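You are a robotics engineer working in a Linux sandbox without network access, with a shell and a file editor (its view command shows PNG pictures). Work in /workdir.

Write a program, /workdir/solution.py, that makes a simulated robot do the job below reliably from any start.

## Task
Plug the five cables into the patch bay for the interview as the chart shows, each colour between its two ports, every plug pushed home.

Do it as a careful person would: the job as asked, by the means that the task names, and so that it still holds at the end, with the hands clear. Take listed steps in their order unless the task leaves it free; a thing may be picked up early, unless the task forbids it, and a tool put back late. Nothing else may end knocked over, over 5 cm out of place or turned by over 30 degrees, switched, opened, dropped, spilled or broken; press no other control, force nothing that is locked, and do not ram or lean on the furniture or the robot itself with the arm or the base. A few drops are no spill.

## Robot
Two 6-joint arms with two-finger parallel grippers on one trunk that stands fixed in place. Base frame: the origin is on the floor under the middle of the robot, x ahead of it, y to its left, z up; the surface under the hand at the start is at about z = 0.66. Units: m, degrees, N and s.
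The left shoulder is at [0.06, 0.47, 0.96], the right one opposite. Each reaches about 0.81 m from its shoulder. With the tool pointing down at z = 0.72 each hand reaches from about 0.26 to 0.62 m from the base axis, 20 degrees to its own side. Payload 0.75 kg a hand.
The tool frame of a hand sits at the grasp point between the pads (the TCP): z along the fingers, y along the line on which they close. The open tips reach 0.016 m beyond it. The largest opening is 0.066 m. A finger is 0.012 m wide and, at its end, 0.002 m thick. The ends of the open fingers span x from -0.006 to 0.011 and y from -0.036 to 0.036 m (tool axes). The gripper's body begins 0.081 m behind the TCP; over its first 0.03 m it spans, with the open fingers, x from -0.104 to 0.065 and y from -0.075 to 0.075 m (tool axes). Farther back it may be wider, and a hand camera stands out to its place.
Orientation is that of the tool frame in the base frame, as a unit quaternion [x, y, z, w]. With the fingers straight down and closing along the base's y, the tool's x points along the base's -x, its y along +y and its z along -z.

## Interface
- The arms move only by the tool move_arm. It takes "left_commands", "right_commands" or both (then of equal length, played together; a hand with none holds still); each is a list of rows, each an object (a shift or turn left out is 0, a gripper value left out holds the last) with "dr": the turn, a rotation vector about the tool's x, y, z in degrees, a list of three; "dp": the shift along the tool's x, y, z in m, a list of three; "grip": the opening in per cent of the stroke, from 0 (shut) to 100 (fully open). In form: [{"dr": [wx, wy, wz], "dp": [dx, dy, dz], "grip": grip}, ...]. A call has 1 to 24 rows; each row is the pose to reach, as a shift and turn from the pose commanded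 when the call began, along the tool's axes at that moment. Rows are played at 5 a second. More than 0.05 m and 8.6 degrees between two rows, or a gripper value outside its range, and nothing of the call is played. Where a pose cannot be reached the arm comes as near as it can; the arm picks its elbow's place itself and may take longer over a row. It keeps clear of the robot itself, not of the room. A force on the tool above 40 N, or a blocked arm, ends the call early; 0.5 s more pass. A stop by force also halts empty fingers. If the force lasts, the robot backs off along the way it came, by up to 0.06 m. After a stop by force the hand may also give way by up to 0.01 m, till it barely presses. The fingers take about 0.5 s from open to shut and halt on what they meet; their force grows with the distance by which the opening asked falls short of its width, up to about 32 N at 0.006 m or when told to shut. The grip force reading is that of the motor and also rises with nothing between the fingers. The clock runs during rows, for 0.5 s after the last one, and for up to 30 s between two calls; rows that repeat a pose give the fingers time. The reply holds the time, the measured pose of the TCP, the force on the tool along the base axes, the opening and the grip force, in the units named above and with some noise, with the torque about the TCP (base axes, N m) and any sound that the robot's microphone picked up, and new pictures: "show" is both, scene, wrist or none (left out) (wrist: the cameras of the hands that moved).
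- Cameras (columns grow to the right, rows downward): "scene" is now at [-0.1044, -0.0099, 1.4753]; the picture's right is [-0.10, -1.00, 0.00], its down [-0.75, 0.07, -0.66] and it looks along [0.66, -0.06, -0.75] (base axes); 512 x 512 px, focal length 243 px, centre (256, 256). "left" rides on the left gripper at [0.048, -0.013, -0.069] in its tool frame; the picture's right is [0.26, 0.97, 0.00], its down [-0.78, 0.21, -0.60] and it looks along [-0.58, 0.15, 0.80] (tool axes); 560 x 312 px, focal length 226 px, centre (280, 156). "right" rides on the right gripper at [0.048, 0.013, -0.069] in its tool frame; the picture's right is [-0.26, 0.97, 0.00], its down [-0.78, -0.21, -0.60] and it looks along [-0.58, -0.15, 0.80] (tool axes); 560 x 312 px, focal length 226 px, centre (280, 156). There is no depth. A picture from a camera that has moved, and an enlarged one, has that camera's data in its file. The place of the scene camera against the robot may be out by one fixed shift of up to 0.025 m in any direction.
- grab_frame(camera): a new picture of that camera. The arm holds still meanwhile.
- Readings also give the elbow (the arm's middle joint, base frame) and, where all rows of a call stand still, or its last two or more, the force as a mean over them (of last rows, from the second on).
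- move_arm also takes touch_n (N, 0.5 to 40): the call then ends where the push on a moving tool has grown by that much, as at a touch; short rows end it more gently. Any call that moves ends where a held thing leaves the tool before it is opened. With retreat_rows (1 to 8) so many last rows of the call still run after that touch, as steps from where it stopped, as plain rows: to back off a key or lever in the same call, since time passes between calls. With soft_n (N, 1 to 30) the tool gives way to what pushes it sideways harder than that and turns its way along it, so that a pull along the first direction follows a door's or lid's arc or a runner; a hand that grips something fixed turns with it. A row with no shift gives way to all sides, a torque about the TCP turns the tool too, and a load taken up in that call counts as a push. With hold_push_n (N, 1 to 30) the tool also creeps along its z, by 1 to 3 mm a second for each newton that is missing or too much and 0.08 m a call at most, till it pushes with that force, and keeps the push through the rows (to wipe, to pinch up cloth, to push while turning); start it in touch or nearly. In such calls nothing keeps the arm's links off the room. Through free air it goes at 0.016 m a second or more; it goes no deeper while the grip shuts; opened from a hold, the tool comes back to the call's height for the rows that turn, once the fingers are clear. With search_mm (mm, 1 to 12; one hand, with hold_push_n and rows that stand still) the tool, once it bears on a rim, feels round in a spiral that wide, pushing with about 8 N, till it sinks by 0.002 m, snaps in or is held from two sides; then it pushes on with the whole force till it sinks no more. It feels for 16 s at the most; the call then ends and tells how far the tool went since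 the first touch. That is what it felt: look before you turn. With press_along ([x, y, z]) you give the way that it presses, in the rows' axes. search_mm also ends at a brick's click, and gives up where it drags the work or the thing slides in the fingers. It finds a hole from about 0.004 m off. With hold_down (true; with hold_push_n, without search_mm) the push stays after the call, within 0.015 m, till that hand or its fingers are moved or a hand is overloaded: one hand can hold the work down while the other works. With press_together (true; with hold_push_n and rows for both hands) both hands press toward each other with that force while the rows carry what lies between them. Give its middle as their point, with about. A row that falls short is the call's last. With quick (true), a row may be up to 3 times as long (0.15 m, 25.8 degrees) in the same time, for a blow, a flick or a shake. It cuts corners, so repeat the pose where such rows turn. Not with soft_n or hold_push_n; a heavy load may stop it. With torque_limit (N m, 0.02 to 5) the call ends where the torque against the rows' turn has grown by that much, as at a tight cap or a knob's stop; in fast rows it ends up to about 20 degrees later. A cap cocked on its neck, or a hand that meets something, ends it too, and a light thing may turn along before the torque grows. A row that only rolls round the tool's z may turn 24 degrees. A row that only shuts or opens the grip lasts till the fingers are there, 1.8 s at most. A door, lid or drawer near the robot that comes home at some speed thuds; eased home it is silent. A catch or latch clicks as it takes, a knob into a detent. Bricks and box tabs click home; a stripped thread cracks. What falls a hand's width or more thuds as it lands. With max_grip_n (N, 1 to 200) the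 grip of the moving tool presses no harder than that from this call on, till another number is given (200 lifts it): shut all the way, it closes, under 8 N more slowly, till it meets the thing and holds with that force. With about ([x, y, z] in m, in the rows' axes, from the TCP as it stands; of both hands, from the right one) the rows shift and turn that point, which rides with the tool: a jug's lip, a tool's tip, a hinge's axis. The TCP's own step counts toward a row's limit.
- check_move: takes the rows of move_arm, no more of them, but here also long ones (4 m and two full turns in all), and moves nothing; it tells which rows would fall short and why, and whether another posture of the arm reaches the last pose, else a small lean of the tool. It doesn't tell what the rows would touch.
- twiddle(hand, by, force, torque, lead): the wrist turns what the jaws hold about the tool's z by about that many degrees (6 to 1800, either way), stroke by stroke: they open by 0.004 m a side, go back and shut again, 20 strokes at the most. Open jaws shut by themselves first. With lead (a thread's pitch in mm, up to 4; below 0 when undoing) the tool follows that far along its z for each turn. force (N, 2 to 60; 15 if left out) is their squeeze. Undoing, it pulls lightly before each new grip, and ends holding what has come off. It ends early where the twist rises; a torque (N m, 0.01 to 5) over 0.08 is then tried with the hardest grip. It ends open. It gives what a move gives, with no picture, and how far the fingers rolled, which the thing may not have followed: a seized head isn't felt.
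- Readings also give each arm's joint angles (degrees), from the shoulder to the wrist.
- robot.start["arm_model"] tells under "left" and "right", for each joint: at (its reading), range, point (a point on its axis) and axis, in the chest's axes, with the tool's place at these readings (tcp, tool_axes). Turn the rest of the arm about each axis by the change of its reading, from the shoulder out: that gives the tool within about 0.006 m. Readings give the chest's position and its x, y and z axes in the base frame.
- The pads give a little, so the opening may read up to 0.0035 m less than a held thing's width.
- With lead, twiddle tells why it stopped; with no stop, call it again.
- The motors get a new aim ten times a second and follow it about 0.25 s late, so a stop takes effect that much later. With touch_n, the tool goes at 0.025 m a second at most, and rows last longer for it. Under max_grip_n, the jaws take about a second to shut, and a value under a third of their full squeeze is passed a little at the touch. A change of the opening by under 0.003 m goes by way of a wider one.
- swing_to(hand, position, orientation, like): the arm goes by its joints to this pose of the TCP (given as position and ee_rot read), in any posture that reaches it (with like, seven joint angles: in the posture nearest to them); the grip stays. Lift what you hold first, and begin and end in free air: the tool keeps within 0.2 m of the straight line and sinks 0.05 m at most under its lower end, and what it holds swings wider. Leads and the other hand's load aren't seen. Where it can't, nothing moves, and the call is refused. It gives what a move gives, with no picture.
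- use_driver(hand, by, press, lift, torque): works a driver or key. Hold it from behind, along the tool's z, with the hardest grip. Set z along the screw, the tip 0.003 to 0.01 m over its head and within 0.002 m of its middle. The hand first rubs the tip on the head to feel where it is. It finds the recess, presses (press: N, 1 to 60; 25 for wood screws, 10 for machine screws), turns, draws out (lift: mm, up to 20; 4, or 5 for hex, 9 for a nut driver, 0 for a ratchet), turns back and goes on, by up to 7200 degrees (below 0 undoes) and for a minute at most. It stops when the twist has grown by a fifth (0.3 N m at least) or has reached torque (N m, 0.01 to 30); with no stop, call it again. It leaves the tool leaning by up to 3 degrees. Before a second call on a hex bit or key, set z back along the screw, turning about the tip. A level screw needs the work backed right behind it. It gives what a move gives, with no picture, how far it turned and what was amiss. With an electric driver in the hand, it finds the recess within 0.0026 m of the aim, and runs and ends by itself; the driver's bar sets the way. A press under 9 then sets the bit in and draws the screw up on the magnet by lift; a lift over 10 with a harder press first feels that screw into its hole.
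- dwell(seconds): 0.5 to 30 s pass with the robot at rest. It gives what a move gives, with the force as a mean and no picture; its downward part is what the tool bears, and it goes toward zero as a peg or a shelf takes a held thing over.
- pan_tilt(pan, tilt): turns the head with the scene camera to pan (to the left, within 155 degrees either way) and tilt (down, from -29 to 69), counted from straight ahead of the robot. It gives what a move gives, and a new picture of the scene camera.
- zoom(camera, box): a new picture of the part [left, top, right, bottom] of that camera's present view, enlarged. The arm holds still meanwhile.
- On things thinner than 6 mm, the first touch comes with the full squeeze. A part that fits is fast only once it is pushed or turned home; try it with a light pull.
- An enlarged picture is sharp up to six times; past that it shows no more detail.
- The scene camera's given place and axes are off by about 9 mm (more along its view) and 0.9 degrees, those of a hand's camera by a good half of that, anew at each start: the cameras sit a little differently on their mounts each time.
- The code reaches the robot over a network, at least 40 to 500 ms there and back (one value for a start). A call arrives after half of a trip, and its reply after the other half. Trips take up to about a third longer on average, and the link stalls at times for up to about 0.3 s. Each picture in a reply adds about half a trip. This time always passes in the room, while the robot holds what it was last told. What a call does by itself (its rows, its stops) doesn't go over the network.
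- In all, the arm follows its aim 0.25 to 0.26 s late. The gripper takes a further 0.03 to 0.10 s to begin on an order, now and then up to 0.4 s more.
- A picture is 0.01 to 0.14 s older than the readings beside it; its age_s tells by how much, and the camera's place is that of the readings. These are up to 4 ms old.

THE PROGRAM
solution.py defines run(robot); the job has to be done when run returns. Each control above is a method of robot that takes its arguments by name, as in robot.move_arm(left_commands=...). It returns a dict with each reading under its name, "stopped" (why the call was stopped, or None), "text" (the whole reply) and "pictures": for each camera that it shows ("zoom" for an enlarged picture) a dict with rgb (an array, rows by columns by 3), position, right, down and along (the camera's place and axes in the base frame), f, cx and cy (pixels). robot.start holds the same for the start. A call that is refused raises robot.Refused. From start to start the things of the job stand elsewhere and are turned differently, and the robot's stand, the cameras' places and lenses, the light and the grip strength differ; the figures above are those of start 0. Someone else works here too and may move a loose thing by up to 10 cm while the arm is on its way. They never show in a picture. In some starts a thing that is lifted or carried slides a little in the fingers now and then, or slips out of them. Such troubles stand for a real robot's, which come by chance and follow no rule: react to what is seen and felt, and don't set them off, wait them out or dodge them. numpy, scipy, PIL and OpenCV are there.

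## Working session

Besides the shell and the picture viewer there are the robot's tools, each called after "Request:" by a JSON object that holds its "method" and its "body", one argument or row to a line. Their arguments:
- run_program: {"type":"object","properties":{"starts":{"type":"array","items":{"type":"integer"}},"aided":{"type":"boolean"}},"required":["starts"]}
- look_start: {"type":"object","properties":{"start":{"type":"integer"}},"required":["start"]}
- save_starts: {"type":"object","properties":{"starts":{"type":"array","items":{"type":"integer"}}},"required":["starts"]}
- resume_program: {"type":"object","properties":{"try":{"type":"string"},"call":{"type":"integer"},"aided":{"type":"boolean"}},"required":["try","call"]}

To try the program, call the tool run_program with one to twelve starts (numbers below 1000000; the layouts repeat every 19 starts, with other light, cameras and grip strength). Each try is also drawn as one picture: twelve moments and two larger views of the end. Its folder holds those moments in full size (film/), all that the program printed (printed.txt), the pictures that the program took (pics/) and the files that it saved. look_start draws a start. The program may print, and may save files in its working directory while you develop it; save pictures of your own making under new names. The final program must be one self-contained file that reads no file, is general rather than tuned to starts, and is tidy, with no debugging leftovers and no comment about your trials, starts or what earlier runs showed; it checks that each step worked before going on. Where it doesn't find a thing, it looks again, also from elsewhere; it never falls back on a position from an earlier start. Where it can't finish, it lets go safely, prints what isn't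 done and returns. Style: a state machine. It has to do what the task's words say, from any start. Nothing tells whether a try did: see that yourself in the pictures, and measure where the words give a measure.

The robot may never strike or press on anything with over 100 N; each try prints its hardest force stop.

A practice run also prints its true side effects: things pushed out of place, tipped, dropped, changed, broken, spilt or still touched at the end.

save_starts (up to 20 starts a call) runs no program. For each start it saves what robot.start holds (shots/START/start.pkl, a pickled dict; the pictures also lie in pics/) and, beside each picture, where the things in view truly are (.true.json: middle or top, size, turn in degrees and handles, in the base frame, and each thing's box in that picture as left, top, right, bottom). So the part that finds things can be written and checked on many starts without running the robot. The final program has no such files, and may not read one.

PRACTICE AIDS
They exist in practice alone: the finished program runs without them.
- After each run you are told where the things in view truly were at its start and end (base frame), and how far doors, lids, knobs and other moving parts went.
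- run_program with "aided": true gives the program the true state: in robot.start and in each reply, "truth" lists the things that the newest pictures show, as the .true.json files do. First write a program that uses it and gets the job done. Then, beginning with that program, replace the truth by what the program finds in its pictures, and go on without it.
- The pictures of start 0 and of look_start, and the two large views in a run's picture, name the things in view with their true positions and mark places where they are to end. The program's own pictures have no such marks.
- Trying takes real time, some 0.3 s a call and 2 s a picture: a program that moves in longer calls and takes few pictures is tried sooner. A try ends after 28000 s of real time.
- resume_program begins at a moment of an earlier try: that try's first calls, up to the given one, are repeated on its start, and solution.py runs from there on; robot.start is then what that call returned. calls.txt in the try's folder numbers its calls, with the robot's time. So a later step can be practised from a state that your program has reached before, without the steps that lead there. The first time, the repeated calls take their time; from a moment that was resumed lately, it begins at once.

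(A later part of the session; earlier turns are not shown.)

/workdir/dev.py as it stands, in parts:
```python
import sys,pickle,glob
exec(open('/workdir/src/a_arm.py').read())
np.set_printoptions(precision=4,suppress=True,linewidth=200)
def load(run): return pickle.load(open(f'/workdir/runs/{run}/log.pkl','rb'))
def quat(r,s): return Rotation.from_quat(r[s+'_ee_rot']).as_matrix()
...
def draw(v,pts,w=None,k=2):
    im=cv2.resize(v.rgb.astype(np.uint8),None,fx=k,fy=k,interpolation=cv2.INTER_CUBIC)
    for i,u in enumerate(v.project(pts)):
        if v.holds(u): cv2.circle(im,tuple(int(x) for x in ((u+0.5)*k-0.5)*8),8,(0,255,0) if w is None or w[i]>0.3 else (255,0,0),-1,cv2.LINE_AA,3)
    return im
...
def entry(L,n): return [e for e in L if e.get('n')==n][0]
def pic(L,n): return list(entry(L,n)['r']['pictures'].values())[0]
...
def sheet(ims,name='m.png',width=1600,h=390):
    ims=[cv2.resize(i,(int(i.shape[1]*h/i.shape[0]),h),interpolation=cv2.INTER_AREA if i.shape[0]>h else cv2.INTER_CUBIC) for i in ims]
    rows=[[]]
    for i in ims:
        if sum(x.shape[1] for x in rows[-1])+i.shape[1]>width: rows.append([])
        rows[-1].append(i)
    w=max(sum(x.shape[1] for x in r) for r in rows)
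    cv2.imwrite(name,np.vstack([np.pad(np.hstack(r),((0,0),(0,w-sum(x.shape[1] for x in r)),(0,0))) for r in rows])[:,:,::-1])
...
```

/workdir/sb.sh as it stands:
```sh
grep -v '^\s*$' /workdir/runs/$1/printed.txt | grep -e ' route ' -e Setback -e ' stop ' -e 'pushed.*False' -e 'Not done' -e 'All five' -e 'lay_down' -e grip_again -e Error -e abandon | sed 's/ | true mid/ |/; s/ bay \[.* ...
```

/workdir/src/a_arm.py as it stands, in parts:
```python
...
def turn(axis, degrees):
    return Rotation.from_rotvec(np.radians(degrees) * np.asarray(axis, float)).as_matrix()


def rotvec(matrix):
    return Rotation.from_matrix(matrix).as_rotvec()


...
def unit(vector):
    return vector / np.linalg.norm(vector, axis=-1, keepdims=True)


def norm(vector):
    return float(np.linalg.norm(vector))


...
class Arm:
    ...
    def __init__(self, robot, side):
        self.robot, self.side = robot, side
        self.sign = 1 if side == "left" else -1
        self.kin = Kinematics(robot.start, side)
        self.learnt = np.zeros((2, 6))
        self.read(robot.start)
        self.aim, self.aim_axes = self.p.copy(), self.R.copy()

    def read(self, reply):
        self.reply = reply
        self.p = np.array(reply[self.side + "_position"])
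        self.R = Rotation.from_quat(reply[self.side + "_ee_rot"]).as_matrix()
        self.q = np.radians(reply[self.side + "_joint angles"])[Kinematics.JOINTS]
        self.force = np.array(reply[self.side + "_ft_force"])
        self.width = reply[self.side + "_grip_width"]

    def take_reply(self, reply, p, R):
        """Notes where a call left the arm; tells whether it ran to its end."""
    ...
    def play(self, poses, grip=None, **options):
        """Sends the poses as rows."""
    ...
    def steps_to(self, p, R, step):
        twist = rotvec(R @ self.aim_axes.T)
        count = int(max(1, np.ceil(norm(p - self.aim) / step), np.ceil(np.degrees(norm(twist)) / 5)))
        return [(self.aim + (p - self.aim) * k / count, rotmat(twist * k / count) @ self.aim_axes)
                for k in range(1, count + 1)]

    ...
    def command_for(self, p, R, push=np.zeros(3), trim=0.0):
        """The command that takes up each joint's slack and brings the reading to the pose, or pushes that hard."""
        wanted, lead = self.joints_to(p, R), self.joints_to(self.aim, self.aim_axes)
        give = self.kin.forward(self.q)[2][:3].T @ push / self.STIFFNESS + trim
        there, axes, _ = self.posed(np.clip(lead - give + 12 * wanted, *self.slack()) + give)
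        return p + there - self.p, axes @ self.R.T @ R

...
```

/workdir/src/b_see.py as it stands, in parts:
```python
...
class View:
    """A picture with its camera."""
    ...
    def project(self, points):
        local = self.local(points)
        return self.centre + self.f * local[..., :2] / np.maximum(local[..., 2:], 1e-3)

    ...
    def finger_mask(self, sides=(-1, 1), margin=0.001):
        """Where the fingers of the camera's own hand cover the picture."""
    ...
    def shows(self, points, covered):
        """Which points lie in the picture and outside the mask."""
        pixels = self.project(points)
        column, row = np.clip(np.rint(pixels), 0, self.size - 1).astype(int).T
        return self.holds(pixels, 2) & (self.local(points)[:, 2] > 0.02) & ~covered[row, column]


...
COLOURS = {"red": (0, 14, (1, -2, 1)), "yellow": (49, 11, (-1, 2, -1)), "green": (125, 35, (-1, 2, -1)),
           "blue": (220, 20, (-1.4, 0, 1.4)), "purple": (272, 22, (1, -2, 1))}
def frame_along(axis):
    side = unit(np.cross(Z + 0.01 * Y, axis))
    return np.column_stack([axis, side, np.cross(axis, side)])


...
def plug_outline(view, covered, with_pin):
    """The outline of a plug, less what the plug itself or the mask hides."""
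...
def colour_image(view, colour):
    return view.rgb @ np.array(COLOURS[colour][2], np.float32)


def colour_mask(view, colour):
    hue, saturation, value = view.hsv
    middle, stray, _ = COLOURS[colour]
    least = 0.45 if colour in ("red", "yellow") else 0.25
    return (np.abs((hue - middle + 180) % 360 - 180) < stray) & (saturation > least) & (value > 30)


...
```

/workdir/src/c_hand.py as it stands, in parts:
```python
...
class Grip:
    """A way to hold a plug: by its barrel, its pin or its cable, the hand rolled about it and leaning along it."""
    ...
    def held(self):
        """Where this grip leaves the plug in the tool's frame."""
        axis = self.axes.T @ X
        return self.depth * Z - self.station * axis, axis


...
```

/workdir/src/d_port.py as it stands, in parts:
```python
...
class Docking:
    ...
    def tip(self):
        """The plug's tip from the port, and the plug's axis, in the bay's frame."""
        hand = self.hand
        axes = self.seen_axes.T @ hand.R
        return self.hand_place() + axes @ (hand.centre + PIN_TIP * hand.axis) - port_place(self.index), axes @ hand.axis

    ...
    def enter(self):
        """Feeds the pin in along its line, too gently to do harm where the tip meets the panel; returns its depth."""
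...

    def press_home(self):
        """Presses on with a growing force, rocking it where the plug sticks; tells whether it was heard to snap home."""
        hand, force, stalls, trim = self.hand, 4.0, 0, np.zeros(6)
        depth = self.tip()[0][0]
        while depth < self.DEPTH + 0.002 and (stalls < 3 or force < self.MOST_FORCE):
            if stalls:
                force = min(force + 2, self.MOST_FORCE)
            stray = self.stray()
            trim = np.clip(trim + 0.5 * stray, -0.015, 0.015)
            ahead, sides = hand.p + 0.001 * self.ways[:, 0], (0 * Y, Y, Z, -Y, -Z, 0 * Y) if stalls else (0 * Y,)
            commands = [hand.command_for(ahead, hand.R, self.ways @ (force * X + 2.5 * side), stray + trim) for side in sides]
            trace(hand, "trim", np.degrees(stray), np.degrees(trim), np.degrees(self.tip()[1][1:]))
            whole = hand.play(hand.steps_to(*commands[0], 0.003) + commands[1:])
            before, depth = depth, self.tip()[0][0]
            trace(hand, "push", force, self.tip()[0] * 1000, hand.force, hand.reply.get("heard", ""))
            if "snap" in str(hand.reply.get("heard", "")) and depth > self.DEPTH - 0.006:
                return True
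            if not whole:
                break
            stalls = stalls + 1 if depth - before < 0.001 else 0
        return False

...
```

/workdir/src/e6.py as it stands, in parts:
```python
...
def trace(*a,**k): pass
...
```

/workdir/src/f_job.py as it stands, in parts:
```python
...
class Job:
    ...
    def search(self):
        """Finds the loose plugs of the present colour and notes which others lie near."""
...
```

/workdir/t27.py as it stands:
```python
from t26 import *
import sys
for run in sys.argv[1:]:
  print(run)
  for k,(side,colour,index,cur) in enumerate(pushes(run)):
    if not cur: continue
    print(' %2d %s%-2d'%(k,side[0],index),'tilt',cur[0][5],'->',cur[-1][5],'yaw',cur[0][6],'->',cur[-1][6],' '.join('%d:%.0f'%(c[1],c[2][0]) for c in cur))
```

```bash
cd /workdir; cp -r src src_022; python - <<'E'
import re
p='src/a_arm.py'; s=open(p).read()
s=s.replace('''        self.learnt = np.zeros((2, 6))
        self.read(robot.start)''','''        self.learnt, self.heard_snap = np.zeros((2, 6)), False
        self.read(robot.start)''')
s=s.replace('''        self.width = reply[self.side + "_grip_width"]
''','''        self.width = reply[self.side + "_grip_width"]
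        self.heard_snap |= "snap" in str(reply.get("heard"))
''')
open(p,'w').write(s)
p='src/d_port.py'; s=open(p).read()
old=s[s.index('    def press_home'):]
new='''    def twisted(self, degrees):
        """The reading with the plug a little deeper and turned about itself."""
        hand = self.hand
        centre, twist = hand.p + hand.R @ hand.centre, turn(hand.R @ hand.axis, degrees)
        return centre + twist @ (hand.p - centre) + 0.001 * self.ways[:, 0], twist @ hand.R

    def press_home(self):
        """Presses on with a growing force till the plug snaps home, twisting it to and fro where it sticks."""
        hand, force, stalls, trim = self.hand, 4.0, 0, np.zeros(6)
        depth = self.tip()[0][0]
        while not hand.heard_snap and depth < self.DEPTH + 0.002 and (stalls < 3 or force < self.MOST_FORCE):
            if stalls:
                force = min(force + 2, self.MOST_FORCE)
            stray = self.stray()
            trim = np.clip(trim + 0.5 * stray, -0.015, 0.015)
            commands = [hand.command_for(*self.twisted(degrees), force * self.ways[:, 0], stray + trim)
                        for degrees in ((0, 3, 6, 3, 0, -3, -6, -3, 0) if stalls else (0,))]
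            trace(hand, "trim", np.degrees(stray), np.degrees(trim), np.degrees(self.tip()[1][1:]))
            whole = hand.play(hand.steps_to(*commands[0], 0.003) + commands[1:])
            before, depth = depth, self.tip()[0][0]
            trace(hand, "push", force, self.tip()[0] * 1000, hand.force, hand.reply.get("heard", ""))
            if not whole:
                break
            stalls = stalls + 1 if depth - before < 0.001 else 0

    def push(self):
        """Pushes the plug in and eases off; returns how deep the tip went and whether the plug snapped home."""
        hand = self.hand
        hand.heard_snap = False
        if self.enter() > 0.007:
            self.press_home()
        depth = self.tip()[0][0]
        hand.play(hand.steps_to(*hand.command_for(hand.p, hand.R), 0.004))
        return depth, hand.heard_snap
'''
s=s.replace(old,new); open(p,'w').write(s)
E
sh build.sh
```

```text
(no output)
```

Request:
{"method": "run_program", "body": {
  "starts": [6,12],
  "aided": true
}}

```text
start 6: the program ran to its end; ended at 994 s after 695 calls; force stops 0; side effects: none; picture: runs/023_start6/film.png
truly, at the start (base frame, m): red patch cable middle [0.412, 0.405, 0.667]; red jack plug middle [0.558, 0.38, 0.671], turned -92.0 degrees; blue patch cable middle [0.41, 0.327, 0.667]; blue jack plug middle [0.557, 0.342, 0.671], turned -92.0 degrees; blue jack plug middle [0.555, 0.302, 0.671], turned -92.0 degrees; yellow patch cable middle [0.407, 0.249, 0.667]; yellow jack plug middle [0.554, 0.264, 0.671], turned -92.0 degrees; yellow jack plug middle [0.553, 0.224, 0.671], turned -92.0 degrees; green patch cable middle [0.406, -0.438, 0.667]; green jack plug middle [0.55, -0.405, 0.671], turned -85.0 degrees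; green jack plug middle [0.554, -0.445, 0.671], turned -85.0 degrees; purple patch cable middle [0.413, -0.516, 0.667]; purple jack plug middle [0.557, -0.482, 0.671], turned -85.0 degrees; purple jack plug middle [0.561, -0.522, 0.671], turned -85.0 degrees; patch bay middle [0.515, -0.06, 0.704], turned -90.0 degrees; wide cable tray middle [0.446, 0.326, 0.666], turned -92.0 degrees
truly, at the end (base frame, m): red patch cable middle [0.307, -0.066, 0.679]; red jack plug middle [0.442, -0.126, 0.705], turned -97.0 degrees; red jack plug middle [0.439, -0.054, 0.705], turned -87.0 degrees; blue patch cable middle [0.304, -0.059, 0.679]; blue jack plug middle [0.438, -0.018, 0.705], turned -87.0 degrees; blue jack plug middle [0.441, -0.09, 0.705], turned -87.0 degrees; yellow patch cable middle [0.343, -0.089, 0.68]; yellow jack plug middle [0.436, 0.018, 0.705], turned -87.0 degrees; yellow jack plug middle [0.446, -0.198, 0.705], turned -92.0 degrees; green patch cable middle [0.323, -0.065, 0.689]; green jack plug middle [0.434, 0.054, 0.705], turned -88.0 degrees; green jack plug middle [0.445, -0.162, 0.705], turned -87.0 degrees; purple patch cable middle [0.356, -0.076, 0.698]; purple jack plug middle [0.432, 0.09, 0.705], turned -86.0 degrees; purple jack plug middle [0.448, -0.233, 0.705], turned -88.0 degrees; narrow cable tray middle [0.447, -0.474, 0.666], turned -85.0 degrees

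start 12: the program ran to its end; ended at 1016 s after 781 calls; force stops 0; side effects: none; picture: runs/023_start12/film.png
truly, at the start (base frame, m): red patch cable middle [0.335, 0.346, 0.667]; red jack plug middle [0.482, 0.361, 0.671], turned -92.0 degrees; red jack plug middle [0.48, 0.321, 0.671], turned -92.0 degrees; blue patch cable middle [0.332, 0.268, 0.667]; blue jack plug middle [0.479, 0.283, 0.671], turned -92.0 degrees; blue jack plug middle [0.478, 0.243, 0.671], turned -92.0 degrees; yellow patch cable middle [0.329, 0.19, 0.667]; yellow jack plug middle [0.476, 0.205, 0.671], turned -92.0 degrees; yellow jack plug middle [0.475, 0.165, 0.671], turned -92.0 degrees; green patch cable middle [0.323, -0.453, 0.667]; green jack plug middle [0.471, -0.452, 0.671], turned -97.0 degrees; green jack plug middle [0.466, -0.492, 0.671], turned -97.0 degrees; purple patch cable middle [0.313, -0.531, 0.667]; purple jack plug middle [0.461, -0.529, 0.671], turned -97.0 degrees; purple jack plug middle [0.456, -0.569, 0.671], turned -97.0 degrees; patch bay middle [0.515, -0.11, 0.704], turned -90.0 degrees
truly, at the end (base frame, m): red patch cable middle [0.299, -0.13, 0.684]; red jack plug middle [0.436, -0.089, 0.705], turned 90.0 degrees; red jack plug middle [0.435, -0.16, 0.705], turned -97.0 degrees; blue patch cable middle [0.39, -0.128, 0.688]; blue jack plug middle [0.434, -0.124, 0.705], turned -91.0 degrees; blue jack plug middle [0.437, -0.052, 0.705], turned 88.0 degrees; yellow patch cable middle [0.333, -0.12, 0.681]; yellow jack plug middle [0.437, -0.017, 0.705], turned -91.0 degrees; yellow jack plug middle [0.434, -0.232, 0.705], turned -96.0 degrees; green patch cable middle [0.338, -0.079, 0.69]; green jack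 plug middle [0.438, 0.019, 0.705], turned -86.0 degrees; green jack plug middle [0.434, -0.196, 0.705], turned -92.0 degrees; purple patch cable middle [0.366, -0.088, 0.699]; purple jack plug middle [0.439, 0.055, 0.705], turned 89.0 degrees; purple jack plug middle [0.432, -0.268, 0.705], turned -91.0 degrees; narrow cable tray middle [0.355, -0.497, 0.666], turned -97.0 degrees
```

```bash
cd /workdir; python t27.py 023_start6 023_start12; sh sb.sh 023_start6; sh sb.sh 023_start12; cat > t32.py <<'E'
from dev import *
import sys
for run in sys.argv[1:]:
    L=load(run); last=None; out=[]
    for e in L:
        if 'r' in e and e['r'].get('truth'):
            b=[t for t in e['r']['truth'] if t['name']=='patch bay']
            if b:
                c=(round(b[0]['centre'][0]*1000),round(b[0]['centre'][1]*1000),b[0]['yaw']+90)
                if c!=last: out.append('#%d %s'%(e['n'],c)); last=c
    print(run,' '.join(out))
E
python t32.py 023_start6 023_start12
```

```text
023_start6
  0 l3  tilt 1 -> -1 yaw 0.0 -> 1.0 0:0 0:1 1:1 3:6 3:9 3:11 3:15 3:16 4:17 6:19 6:19 8:24 8:26 8:29
  1 r9  tilt -1 -> -1 yaw -4.0 -> -49.0 0:0 0:3 0:6 0:8 0:10 0:11 1:12 1:13 3:16 4:17 4:18 4:18 6:20 6:20 8:22 8:22 10:27 10:27 12:36
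  2 r9  tilt 1 -> 2 yaw -76.0 -> -76.0 4:24 4:25 6:29
  3 l4  tilt 1 -> -1 yaw 2.0 -> 2.0 0:0 0:3 0:6 0:8 0:8 1:11 1:11 3:12 3:12 3:12 4:12 6:18 6:19 8:24 8:26 8:30
  4 r6  tilt 0 -> 0 yaw 3.0 -> 2.0 0:0 0:2 0:5 0:8 0:9 1:10 1:12 1:14 1:14 3:16 4:17 6:18 6:18 8:21 8:22 10:29
  5 l5  tilt 1 -> -1 yaw 2.0 -> 2.0 0:0 0:2 0:3 0:4 1:6 1:10 1:11 1:12 3:12 3:14 3:14 3:15 4:16 6:18 6:18 8:21 8:21 10:28 10:30
  6 r7  tilt -1 -> 0 yaw -3.0 -> -88.0 0:0 0:3 0:5 0:7 0:9 0:11 0:12 1:14 1:17 4:18 6:21 6:21 8:23 8:23 10:30
  7 r8  tilt -1 -> 0 yaw 2.0 -> 2.0 0:0 0:3 0:6 0:8 0:11 0:12 1:14 1:17 4:19 4:19 6:22 6:22 8:28 8:28 10:33
  8 r2  tilt 0 -> 0 yaw 0.0 -> 3.0 0:-0 0:2 0:4 0:7 0:9 0:10 0:11 1:12 3:13 3:13 4:13 6:19 6:19 8:21 8:21 10:27 10:27 12:32
  9 r10 tilt -2 -> -1 yaw 4.0 -> 3.0 0:1 0:4 0:8 0:10 0:10 1:12 1:12 3:15 3:18 4:18 6:24 6:25 8:32
 10 r1  tilt 1 -> 0 yaw 3.0 -> 4.0 0:1 0:4 0:6 0:6 1:9 1:11 1:13 1:16 4:16 6:21 6:22 8:24 8:24 10:25 10:25 12:30 12:30 14:38
023_start12
  0 l3  tilt 0 -> -1 yaw 0.0 -> 0.0 0:0 0:1 1:2 3:7 3:11 3:15 4:17 4:18 6:20 6:20 8:26 8:27 8:30
  1 r9  tilt 0 -> 1 yaw 0.0 -> -62.0 0:1 0:4 0:7 0:10 0:12 0:13 0:14 1:18 4:19 4:20 6:25 6:25 8:31
  2 r5  tilt 0 -> 1 yaw -1.0 -> 1.0 0:1 0:2 1:2 3:6 3:10 3:14 3:17 4:17 6:19 6:19 8:23 8:23 10:30
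  3 r7  tilt 0 -> -1 yaw -2.0 -> -51.0 0:-0 0:2 0:4 0:7 0:9 0:10 1:12 1:14 1:16 4:17 6:20 6:20 8:22 8:24 8:25 10:30
  4 r6  tilt 0 -> 0 yaw -1.0 -> -1.0 0:0 0:3 0:4 0:6 0:9 0:10 1:12 1:14 1:15 1:16 4:17 4:18 6:20 6:20 8:22 8:22 10:29
  5 r4  tilt 0 -> 0 yaw 0.0 -> 0.0 0:0 0:1 1:1 3:6 3:10 3:13 3:17 4:18 6:19 6:20 8:23 8:24 10:30
  6 r8  tilt 0 -> 0 yaw 0.0 -> -1.0 0:2 0:6 0:9 0:12 0:12 1:15 4:18 4:19 6:22 6:22 8:26 8:28 8:28 10:31
  7 l2  tilt -1 -> -2 yaw 3.0 -> -59.0 0:0 0:3 0:3 1:6 1:10 1:12 1:12 3:16 4:18 4:18 6:20 6:20 8:21 8:21 10:25 10:25 12:36
  8 r10 tilt -2 -> 0 yaw 0.0 -> -1.0 0:2 0:2 1:6 1:9 1:11 1:12 3:15 3:17 4:18 6:23 6:24 6:24 8:32
  9 l1  tilt 0 -> -1 yaw 0.0 -> -1.0 0:1 0:4 0:6 0:8 0:9 1:11 1:13 1:15 1:16 4:17 6:19 6:19 8:22 8:23 10:31 10:33
20 #20 l yellow 3 barrel 0 32 left [0.548 0.256 [1.000 -0.023 -68.4 15.1
Setback in tug: no hand can take the yellow plug or its cable
94 #73 l tug yellow [0.545 0.206 0.669] [0.378 0.168 0.668] 5 [-0.110 0.040 0.000] [45.1 38.1 103.2 -4.9 34.7 44.6]
112 #80 l stop the force on the tool changed by as much as was asked; the commanded pose now li
128 #90 l yellow 9 pin 0 -8 right [0.426 0.223 [0.782 0.622 11.5 50.2
221 #157 r pushed 36.32 False | [24.6 -0.3 0.0] yaw -43 tilt -1
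229 #163 - === grip_again 
262 #190 l blue 4 barrel 0 36 left [0.548 0.334 [1.000 -0.017 49.7 -15.0
337 #244 l blue 6 pin -12 15 right [0.502 0.226 [0.707 0.707 -22.6 27.8
435 #315 l red 5 barrel 0 40 left [0.554 0.414 [0.991 0.037 37.4 -9.7
Setback in pick: the red plug is not where it was
459 #331 l red 5 barrel 0 36 left [0.551 0.372 [0.999 0.017 51.3 -11.1
550 #394 l red 7 pin 0 5 right [0.463 0.257 [0.575 0.814 0.2 44.1
649 #465 r green 8 barrel 0 40 right [0.555 -0.454 [0.996 0.059 -2.7 -15.7
725 #516 r green 2 barrel 8 28 right [0.544 -0.406 [0.872 -0.489 -73.4 14.5
811 #571 r purple 10 barrel 0 36 right [0.563 -0.533 [0.996 0.093 -44.6 -13.6
888 #625 r purple 1 barrel 8 32 right [0.551 -0.459 [0.821 -0.570 89.0 -16.4
All five cables are plugged in as the chart shows.
19 #20 l yellow 3 barrel -8 21 left [0.475 0.203 [0.998 -0.046 -9.2 15.5
81 #66 l yellow 9 pin -24 5 right [0.468 0.155 [0.879 0.474 34.7 18.7
160 #131 l blue 4 pin 0 5 right [0.479 0.281 [0.999 -0.017 -0.6 44.9
Setback in approach: the blue plug is not in the fingers as it should be
Setback in recover: the blue plug is not in the fingers as it should be
Setback in recover: the blue plug is not in the fingers as it should be
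206 #169 - === lay_down 
220 #177 l red 5 pin 0 5 right [0.482 0.358 [0.998 -0.024 0.3 43.0
306 #242 l red 7 pin 0 5 right [0.471 0.231 [0.621 0.783 -4.3 46.4
396 #312 r blue 6 barrel 0 32 right [0.406 -0.471 [0.413 -0.910 -62.4 35.1
464 #365 r blue 4 barrel 0 40 right [0.307 -0.006 [-0.043 0.988 66.2 21.6
Setback in approach: the blue plug is not in the fingers as it should be
535 #415 r green 8 barrel 0 32 right [0.464 -0.497 [0.985 -0.163 18.8 -14.3
604 #465 r green 2 pin 0 5 left [0.468 -0.450 [0.707 -0.707 -5.0 36.7
697 #535 r purple 10 barrel 0 32 right [0.452 -0.573 [0.987 -0.147 -15.7 -13.1
Setback in approach: the purple plug is not in the fingers as it should be
780 #598 r purple 1 pin 0 5 left [0.478 -0.517 [0.623 -0.781 -3.0 39.8
Setback in approach: the purple plug is not in the fingers as it should be
Setback in recover: the purple plug is not in the fingers as it should be
Setback in approach: the purple plug is not in the fingers as it should be
850 #654 - === lay_down 
861 #662 l purple 1 barrel 0 32 left [0.297 0.105 [-0.754 0.653 6.1 86.5
Setback in approach: the purple plug is not in the fingers as it should be
Setback in approach: the purple plug is not in the fingers as it should be
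Setback in approach: the purple plug is not in the fingers as it should be
932 #717 - === lay_down 
944 #726 l purple 1 barrel 8 24 left [0.359 0.080 [-0.088 -0.996 53.9 16.6
All five cables are plugged in as the chart shows.
023_start6 #1 (515, -60, 0.0) #152 (516, -60, 0.0) #154 (517, -61, 1.0) #156 (521, -63, 2.0) #385 (521, -62, 2.0) #457 (521, -63, 2.0) #508 (522, -64, 3.0) #617 (523, -64, 3.0) #680 (525, -68, 3.0)
023_start12 #1 (515, -110, 0.0) #525 (516, -109, 0.0) #527 (518, -108, -1.0) #590 (520, -109, -1.0) #771 (521, -108, -1.0)
```

```bash
cd /workdir; grep -B2 'not in the fingers' runs/023_start12/printed.txt | grep -e held -e Setback | cut -c1-170; cat show.py; grep -n "^def " dev.py
```

```text
206 #167 r held [5.3 1.5 -1.8] 33.16 [1.0 -0.8 1.5] 2 12.87 0.4177 0.8443 | true-seen [4.9 -1.8 -6.8]
Setback in approach: the blue plug is not in the fingers as it should be
206 #168 r held [3.9 0.7 1.5] 33.16 [2.3 -0.1 3.2] 1 12.87 0.3139 0.8681 | true-seen [0.9 -1.1 -4.4]
Setback in recover: the blue plug is not in the fingers as it should be
206 #169 r held [4.3 0.7 0.8] 33.16 [2.3 -0.8 3.3] 1 11.95 0.3272 0.875 | true-seen [1.7 -0.9 -4.8]
Setback in recover: the blue plug is not in the fingers as it should be
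491 #382 r held [-1.0 0.1 12.1] 40.96 [-0.734 0.868 -0.848] 0 17.6 0.6673 0.7736 | true-seen [-7.5 1.2 -2.1]
Setback in approach: the blue plug is not in the fingers as it should be
732 #559 r held [2.0 0.0 10.4] 32.91 [-0.226 0.419 -0.348] 0 35.75 0.7009 0.5947 | true-seen [-3.0 -2.3 -0.4]
Setback in approach: the purple plug is not in the fingers as it should be
832 #639 l held [-2.6 0.0 10.7] 31.13 [-0.041 -0.101 -0.064] 0 41.1 0.7319 0.4887 | true-seen [-0.6 5.7 -4.5]
Setback in approach: the purple plug is not in the fingers as it should be
837 #642 l held [-2.2 0.7 10.1] 31.13 [-0.111 -0.219 -0.179] 0 39.33 0.7039 0.5558 | true-seen [-0.8 6.3 -4.3]
Setback in recover: the purple plug is not in the fingers as it should be
846 #652 l held [-2.9 0.1 10.8] 31.07 [-0.102 -0.254 -0.164] 0 43.65 0.6937 0.4187 | true-seen [-1.6 6.1 -4.7]
Setback in approach: the purple plug is not in the fingers as it should be
900 #689 l held [-1.4 -0.1 12.5] 32.35 [-0.180 0.167 -0.279] 0 37.04 0.5581 0.4389 | true-seen [-1.3 5.7 -4.7]
Setback in approach: the purple plug is not in the fingers as it should be
914 #702 l held [-1.3 0.0 12.4] 33.77 [-0.8 -0.1 -1.3] 0 33.84 0.5977 0.4509 | true-seen [-1.1 6.7 -4.9]
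Setback in approach: the purple plug is not in the fingers as it should be
928 #715 l held [-2.1 -0.1 12.7] 35.6 [-0.8 0.1 -1.1] 0 37.43 0.5136 0.532 | true-seen [-1.4 7.0 -3.4]
Setback in approach: the purple plug is not in the fingers as it should be
from dev import *
L=load(sys.argv[1]); sheet([rgb(L,int(n)) for n in sys.argv[2:]])
4:def load(run): return pickle.load(open(f'/workdir/runs/{run}/log.pkl','rb'))
5:def quat(r,s): return Rotation.from_quat(r[s+'_ee_rot']).as_matrix()
8:def truth_bay(st):
10:def draw(v,pts,w=None,k=2):
15:def rectify(v,pose,ys,zs,top=False):
18:def hv(e,off,c='right'):
21:def mounts(L):
26:def tplugs(r,col): return [(np.array(t['centre']),t['yaw'],t['tilt']) for t in r.get('truth',[]) if t['name']==col+' jack plug']
27:def entry(L,n): return [e for e in L if e.get('n')==n][0]
28:def pic(L,n): return list(entry(L,n)['r']['pictures'].values())[0]
29:def rgb(L,n): return np.asarray(pic(L,n)['rgb'])[...,:3].astype(np.uint8)
30:def sheet(ims,name='m.png',width=1600,h=390):
38:def hview(L,n,side):
46:def trace(*a,**k): pass
```

```bash
cd /workdir; python show.py 023_start12 167 382 559 639 689 715; sed -n 1,50p dev.py
```

```text
import sys,pickle,glob
exec(open('/workdir/src/a_arm.py').read())
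np.set_printoptions(precision=4,suppress=True,linewidth=200)
def load(run): return pickle.load(open(f'/workdir/runs/{run}/log.pkl','rb'))
def quat(r,s): return Rotation.from_quat(r[s+'_ee_rot']).as_matrix()
exec(open('/workdir/src/b_see.py').read())
from mont import mont
def truth_bay(st):
    c=np.array([t for t in st['truth'] if t['name']=='patch bay'][0]['centre']); return np.array([c[0]-0.08,c[1],0.705]),np.eye(3)
def draw(v,pts,w=None,k=2):
    im=cv2.resize(v.rgb.astype(np.uint8),None,fx=k,fy=k,interpolation=cv2.INTER_CUBIC)
    for i,u in enumerate(v.project(pts)):
        if v.holds(u): cv2.circle(im,tuple(int(x) for x in ((u+0.5)*k-0.5)*8),8,(0,255,0) if w is None or w[i]>0.3 else (255,0,0),-1,cv2.LINE_AA,3)
    return im
def rectify(v,pose,ys,zs,top=False):
    yy,zz=np.meshgrid(ys,zs); P=np.stack([0*yy,yy,zz],-1) if not top else np.stack([zz,yy,0*yy+top],-1)
    return sample(v.rgb,v.project(P@pose[1].T+pose[0])).astype(np.uint8)
def hv(e,off,c='right'):
    r=e['state']; p=np.array(r[c+'_position']);R=quat(r,c)
    return View(list(e['pic']['pictures'].values())[0],R@off,(p,R,r[c+'_grip_width']))
def mounts(L):
    out={}
    for e in L:
        if 'pic' in e and e['tag']=='cal' and e['state'][e['side']+'_grip_width']<0.04: out[e['side']]=fit_fingertips(hv(e,np.zeros(3),e['side']))[0]
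    return out
def tplugs(r,col): return [(np.array(t['centre']),t['yaw'],t['tilt']) for t in r.get('truth',[]) if t['name']==col+' jack plug']
def entry(L,n): return [e for e in L if e.get('n')==n][0]
def pic(L,n): return list(entry(L,n)['r']['pictures'].values())[0]
def rgb(L,n): return np.asarray(pic(L,n)['rgb'])[...,:3].astype(np.uint8)
def sheet(ims,name='m.png',width=1600,h=390):
    ims=[cv2.resize(i,(int(i.shape[1]*h/i.shape[0]),h),interpolation=cv2.INTER_AREA if i.shape[0]>h else cv2.INTER_CUBIC) for i in ims]
    rows=[[]]
    for i in ims:
        if sum(x.shape[1] for x in rows[-1])+i.shape[1]>width: rows.append([])
        rows[-1].append(i)
    w=max(sum(x.shape[1] for x in r) for r in rows)
    cv2.imwrite(name,np.vstack([np.pad(np.hstack(r),((0,0),(0,w-sum(x.shape[1] for x in r)),(0,0))) for r in rows])[:,:,::-1])
def hview(L,n,side):
    """the hand view as the program had it"""
    import re
    m=[e['trace'] for e in L if 'trace' in e and ' %s mount '%side[0] in e['trace']][-1]
    off=np.array([float(x) for x in re.search(r'\[(.*?)\]',m).group(1).split()])/1000
    r=[e['r'] for e in L if 'n' in e and e['n']<=n and side+'_position' in e['r'] and side+'_commands' in e['args'] or e.get('args',{}).get('hand')==side and e['n']<=n][-1]
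    p=np.array(r[side+'_position']); R=quat(r,side)
    return View(pic(L,n),R@off,(p,R,r[side+'_grip_width']))
def trace(*a,**k): pass
```

View /workdir/m.png

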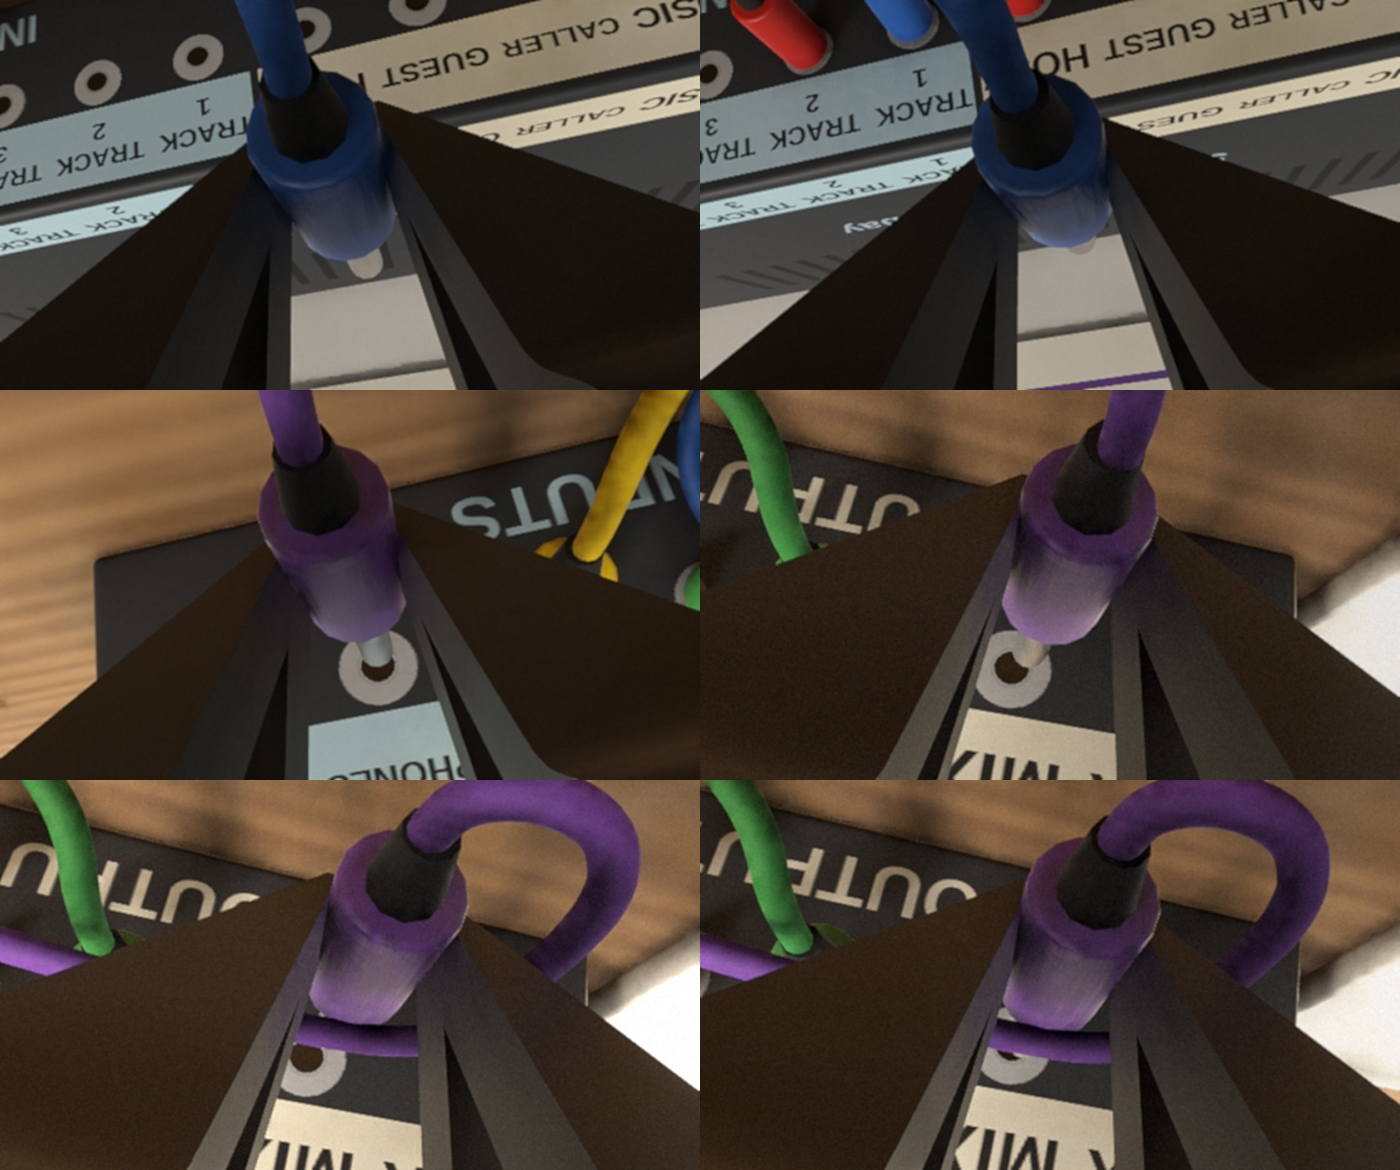

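```bash
cd /workdir; cat > mkheld.py <<'E'
from dev import *
exec(open('/workdir/src/c_hand.py').read())
import re,os
def samples(run):
    L=load(run); out=[]; st={}; grips={}; colour=None; last={}; mount={}
    for e in L:
        if 'n' in e:
            for side in ('left','right'):
                if side+'_position' in e['r'] and (side+'_commands' in e['args'] or e['args'].get('hand')==side): last[side[0]]=e['r']
            E=e; continue
        s=e.get('trace','')
        m=re.search(r' ([lr]) mount \[(.*?)\]',s)
        if m: mount[m.group(1)]=np.array(m.group(2).split(),float)/1000
        m=re.search(r' ([lr]) route (\w+) (\d+) (\w+) (\S+) (\S+)',s)
        if m:
            colour=m.group(2); a=m.group(1); b='l' if a=='r' else 'r'
            grips={a:Grip(m.group(4),float(m.group(5)),float(m.group(6)),True), b:Grip('barrel',-22*(1 if b=='l' else -1),32,False)}
        m=re.search(r' ([lr]) gripped',s)
        if m and grips: st[m.group(1)]=grips[m.group(1)].held()
        m=re.search(r'#(\d+) ([lr]) held \[(.*?)\] (\S+) \[(.*?)\] (\d) (\S+) (\S+) (\S+)',s)
        if m:
            a=m.group(2); side={'l':'left','r':'right'}[a]; r=last[a]
            c=np.array(m.group(3).split(),float)/1000; ax=unit(st[a][1]+np.radians(np.array(m.group(5).split(),float)))
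            ok=float(m.group(7))>=22 and float(m.group(9))>=0.6
            p=list(E['r']['pictures'].values())[0]; p=dict(p); p['rgb']=np.asarray(p['rgb']).astype(np.uint8)
            out.append(dict(run=run,n=int(m.group(1)),side=side,colour=colour,part=grips[a].part,prior=st[a],got=(c,ax),ok=ok,pic=p,mount=mount[a],
                 hand=(np.array(r[side+'_position']),quat(r,side),r[side+'_grip_width']),stats=[float(m.group(k)) for k in (6,7,8,9)]))
            if ok: st[a]=(c,ax)
    return out
if __name__=='__main__':
    os.makedirs('heldset',exist_ok=True)
    for run in sys.argv[1:]:
        S=samples(run); pickle.dump(S,open('heldset/%s.pkl'%run,'wb'))
        A=np.array([s['stats'] for s in S])
        print(run,len(S),'bad',sum(not s['ok'] for s in S),'coloured p5',np.percentile(A[:,1],5).round(),'fill p5',np.percentile(A[:,3],5).round(2),'second tries',(A[:,0]>0).sum())
E
python mkheld.py $(ls runs | grep -E '^0(18|19|20|21|22|23)_'); du -sh runs heldset; df -h /workdir | tail -1
```

```text
018_start1 55 bad 0 coloured p5 41.0 fill p5 0.92 second tries 0
018_start2 55 bad 0 coloured p5 41.0 fill p5 0.86 second tries 0
018_start4 59 bad 1 coloured p5 40.0 fill p5 0.97 second tries 8
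018_start5 51 bad 0 coloured p5 45.0 fill p5 0.91 second tries 0
019_start6 42 bad 3 coloured p5 39.0 fill p5 0.42 second tries 5
019_start7 50 bad 0 coloured p5 35.0 fill p5 0.79 second tries 2
020_start15 55 bad 0 coloured p5 44.0 fill p5 0.89 second tries 0
020_start6 62 bad 0 coloured p5 41.0 fill p5 0.79 second tries 1
3.7G	runs
215M	heldset
/dev/vda        252G  5.5G   76G   7% /Traceback (most recent call last):
  File "/workdir/mkheld.py", line 33, in <module>
    S=samples(run); pickle.dump(S,open('heldset/%s.pkl'%run,'wb'))
  File "/workdir/mkheld.py", line 5, in samples
    L=load(run); out=[]; st={}; grips={}; colour=None; last={}; mount={}
  File "/workdir/dev.py", line 4, in load
    def load(run): return pickle.load(open(f'/workdir/runs/{run}/log.pkl','rb'))
                                      ~~~~^^^^^^^^^^^^^^^^^^^^^^^^^^^^^^^^^^^^^
FileNotFoundError: [Errno 2] No such file or directory: '/workdir/runs/021_start6/log.pkl'
```

```bash
cd /workdir; python mkheld.py $(ls runs | grep -E '^0(22|23)_'); cat > t33.py <<'E'
from dev import *
S=pickle.load(open('heldset/023_start12.pkl','rb'))
ims=[]
for s in S:
    if s['n'] in (167,382,639,689):
        p,R,w=s['hand']; v=View(s['pic'],R@s['mount'],s['hand']); sign=1 if s['side']=='left' else -1
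        cov=v.finger_mask((-sign,),0.0003); c,ax=s['prior']
        pts=plug_outline(v,cov,True)(p+R@c,frame_along(R@ax))[0]
        ims.append(draw(v,pts,k=1))
        ci=colour_image(v,s['colour']); ims.append(np.dstack([np.clip(ci*2+60,0,255).astype(np.uint8)]*3))
        m=colour_mask(v,s['colour']); ims.append(np.dstack([m*255,cov*255,0*m]).astype(np.uint8))
        print(s['n'],c*1000,ax,s['got'][0]*1000)
sheet(ims,h=290)
E
python t33.py
```

```text
022_start10 55 bad 0 coloured p5 49.0 fill p5 0.89 second tries 0
022_start11 51 bad 0 coloured p5 41.0 fill p5 0.88 second tries 0
022_start6 49 bad 0 coloured p5 37.0 fill p5 0.73 second tries 0
022_start8 57 bad 0 coloured p5 41.0 fill p5 0.94 second tries 0
023_start12 77 bad 11 coloured p5 24.0 fill p5 0.52 second tries 6
023_start6 49 bad 0 coloured p5 36.0 fill p5 0.84 second tries 0
167 [-0.2  1.3  9.3] [-0.8371  0.0104  0.547 ] [ 5.3  1.5 -1.8]
382 [ 0.7 -1.6 10.6] [-0.7555 -0.0175  0.6549] [-1.   0.1 12.1]
639 [-1.9  0.1 10.9] [-0.8559  0.0177  0.5169] [-2.6  0.  10.7]
689 [-1.4 -0.3 11.9] [-0.8445 -0.0264  0.5349] [-1.4 -0.1 12.5]
```

View /workdir/m.png

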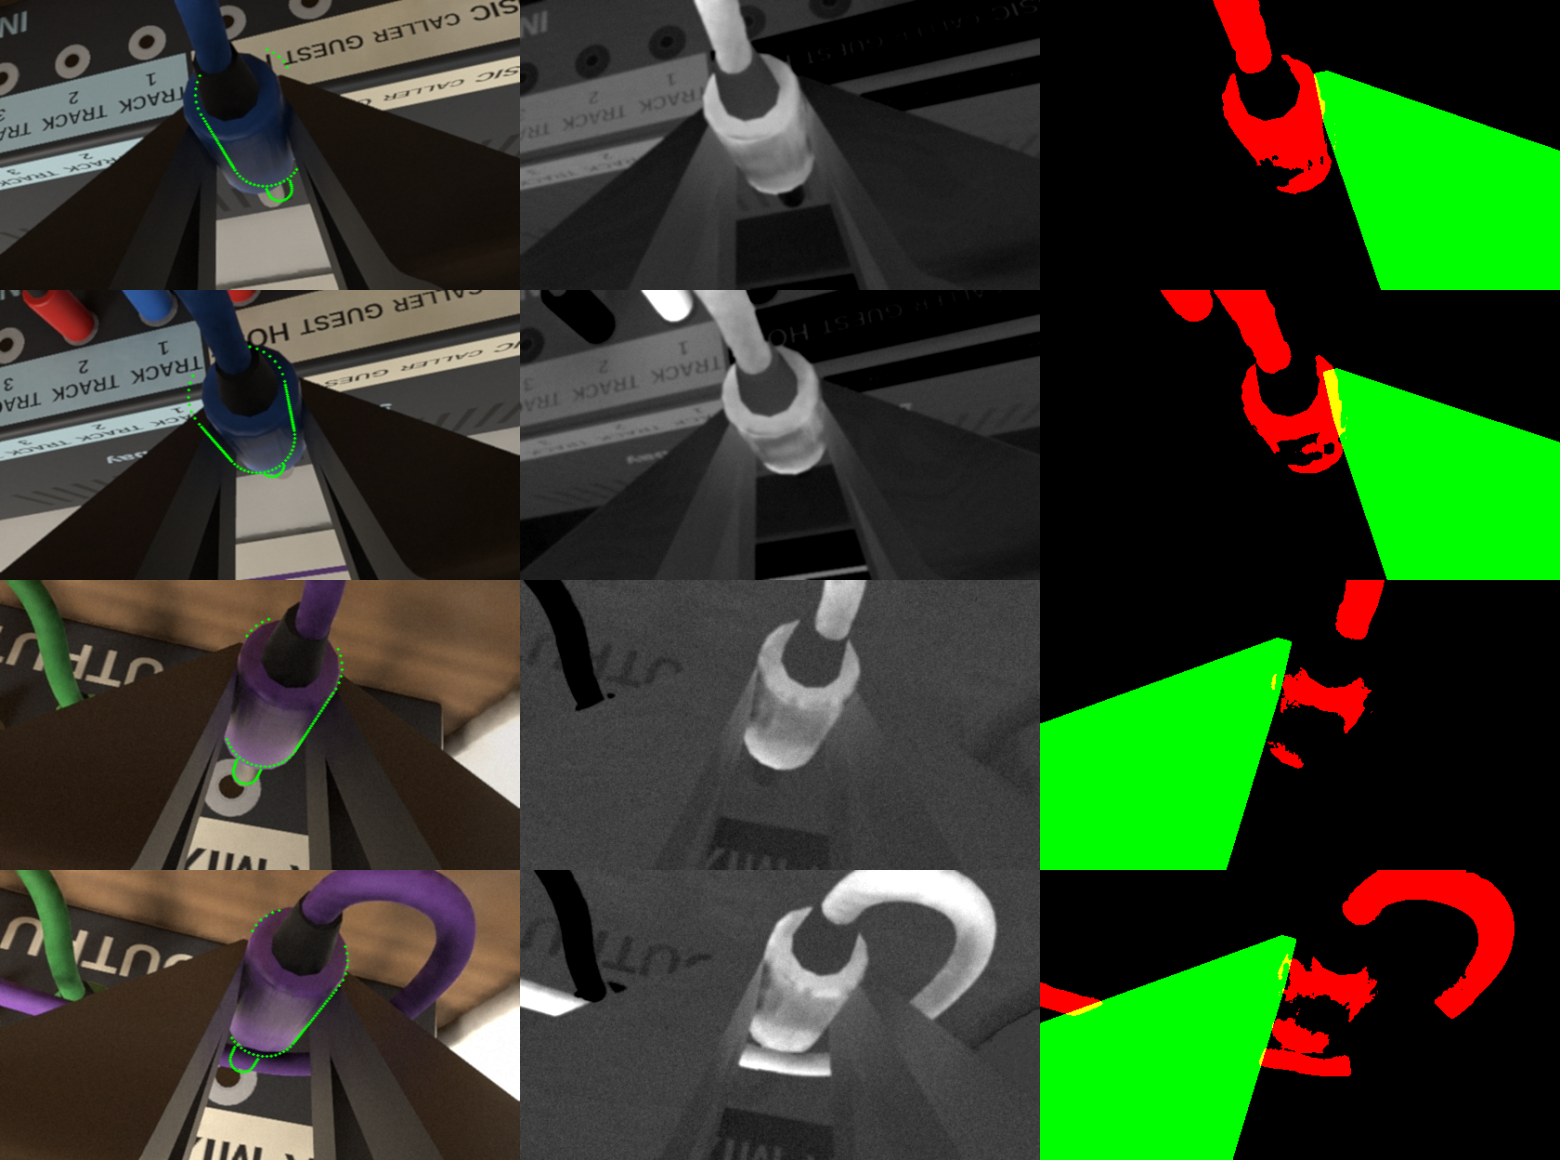

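```bash
cd /workdir; cat > t34.py <<'E'
from dev import *
import collections
H=collections.defaultdict(list)
for f in sorted(glob.glob('heldset/*.pkl')):
    S=pickle.load(open(f,'rb')); offs=collections.defaultdict(list)
    for s in S:
        p,R,w=s['hand']; v=View(s['pic'],R@s['mount'],s['hand'])
        offs[s['side']].append(np.r_[(v.origin-p)@R*1000,np.degrees(rotvec(R.T@v.axes))])
        c,ax=s['got']; c=p+R@c; ax=R@ax; across=unit(np.cross(ax,c-v.origin))
        pts=np.array([c+x*ax+y*across for x in np.linspace(-0.009,0.012,8) for y in np.linspace(-0.0052,0.0052,5)])
        pts=pts[v.shows(pts,v.finger_mask())]
        if len(pts)>10:
            px=np.rint(v.project(pts)).astype(int); h,sa,va=[ch[px[:,1],px[:,0]] for ch in v.hsv]
            m=COLOURS[s['colour']][0]; H[s['colour'],f[8:-4],s['side']].append(np.c_[(h-m+180)%360-180,sa,va])
    for side,o in offs.items():
        o=np.array(o); d=o-np.median(o,0); dd=np.linalg.norm(d[:,:3],axis=1)
        print(f[8:-4],side,'cam shift p50/p90/max',np.percentile(dd,[50,90,100]).round(2),'deg max',np.abs(d[:,3:]).max().round(2))
for col in COLOURS:
    rows=[(k,np.vstack(v)) for k,v in H.items() if k[0]==col]
    print(col,COLOURS[col][:2],'hue p5',np.sort([np.percentile(a[:,0],5) for k,a in rows])[:4].round(),'hue p50 range',np.sort([np.median(a[:,0]) for k,a in rows])[[0,1,-2,-1]].round(),'hue p95',np.sort([np.percentile(a[:,0],95) for k,a in rows])[-4:].round(),'sat p10',np.sort([np.percentile(a[:,1],10) for k,a in rows])[:5].round(2))
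E
python t34.py; python - <<'E'
from dev import *
L=load('023_start12'); print([k for k in entry(L,167)['r']]); print([k for k in pic(L,167)], pic(L,167).get('age_s')); print(entry(L,167)['r']['text'][:600])
for e in L:
    if e.get('call')=='grab_frame': print([k for k in e['r']]); break
E
```

```text
018_start1 left cam shift p50/p90/max [0.59 1.04 1.46] deg max 0.21
018_start1 right cam shift p50/p90/max [0.67 1.16 1.33] deg max 0.39
018_start2 left cam shift p50/p90/max [0.46 1.01 1.19] deg max 0.33
018_start2 right cam shift p50/p90/max [0.51 1.07 1.3 ] deg max 0.37
018_start4 left cam shift p50/p90/max [0.51 0.9  1.59] deg max 0.53
018_start4 right cam shift p50/p90/max [0.52 1.02 1.78] deg max 0.34
018_start5 left cam shift p50/p90/max [0.47 0.96 1.47] deg max 0.57
018_start5 right cam shift p50/p90/max [0.41 0.96 1.29] deg max 0.25
019_start6 left cam shift p50/p90/max [0.54 0.7  1.17] deg max 0.25
019_start6 right cam shift p50/p90/max [0.48 0.98 1.61] deg max 0.35
019_start7 left cam shift p50/p90/max [0.34 0.84 0.9 ] deg max 0.34
019_start7 right cam shift p50/p90/max [0.55 1.01 2.3 ] deg max 0.51
020_start15 left cam shift p50/p90/max [0.59 1.32 1.84] deg max 0.44
020_start15 right cam shift p50/p90/max [0.56 1.28 1.64] deg max 0.31
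020_start6 left cam shift p50/p90/max [0.64 1.57 2.53] deg max 0.4
020_start6 right cam shift p50/p90/max [0.61 0.89 1.12] deg max 0.44
022_start10 left cam shift p50/p90/max [0.45 0.87 1.22] deg max 0.46
022_start10 right cam shift p50/p90/max [0.7  1.14 1.45] deg max 0.44
022_start11 left cam shift p50/p90/max [0.36 0.89 1.35] deg max 0.27
022_start11 right cam shift p50/p90/max [0.51 0.71 0.92] deg max 0.26
022_start6 left cam shift p50/p90/max [0.48 0.76 1.6 ] deg max 0.44
022_start6 right cam shift p50/p90/max [0.43 0.92 1.45] deg max 0.63
022_start8 left cam shift p50/p90/max [0.52 0.98 1.29] deg max 0.37
022_start8 right cam shift p50/p90/max [0.52 1.09 1.3 ] deg max 0.22
023_start12 left cam shift p50/p90/max [0.44 1.05 1.28] deg max 0.52
023_start12 right cam shift p50/p90/max [0.67 1.43 1.79] deg max 0.35
023_start6 left cam shift p50/p90/max [0.48 1.06 2.02] deg max 0.39
023_start6 right cam shift p50/p90/max [0.49 1.2  1.64] deg max 0.24
red (0, 14) hue p5 [-6. -5. -4. -4.] hue p50 range [-1. -1.  5.  5.] hue p95 [ 7.  8. 10. 10.] sat p10 [0.41 0.43 0.43 0.43 0.43]
yellow (49, 11) hue p5 [-10.  -9.  -9.  -8.] hue p50 range [-7. -6.  1.  2.] hue p95 [  3.   3.   3. 169.] sat p10 [0.12 0.53 0.53 0.55 0.56]
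green (125, 35) hue p5 [-41. -30. -26. -23.] hue p50 range [-24. -13.   6.   6.] hue p95 [19. 22. 25. 25.] sat p10 [0.27 0.27 0.28 0.28 0.28]
blue (220, 20) hue p5 [-3. -2. -2. -2.] hue p50 range [-1. -1.  4.  4.] hue p95 [  8.  10.  12. 170.] sat p10 [0.19 0.29 0.3  0.31 0.33]
purple (272, 22) hue p5 [-24. -21. -20. -18.] hue p50 range [-12. -11.   9.  13.] hue p95 [13. 23. 30. 47.] sat p10 [0.18 0.2  0.23 0.26 0.28]
['stopped', 'text', '2.29 times; it has an f, cx and cy of its own', 'truth', 'pictures']
['position', 'right', 'down', 'along', 'f', 'cx', 'cy', 'age_s', 'rgb'] 0.036
2.29 times; it has an f, cx and cy of its own
['stopped', 'text', 'taken', 'truth', 'pictures']
```

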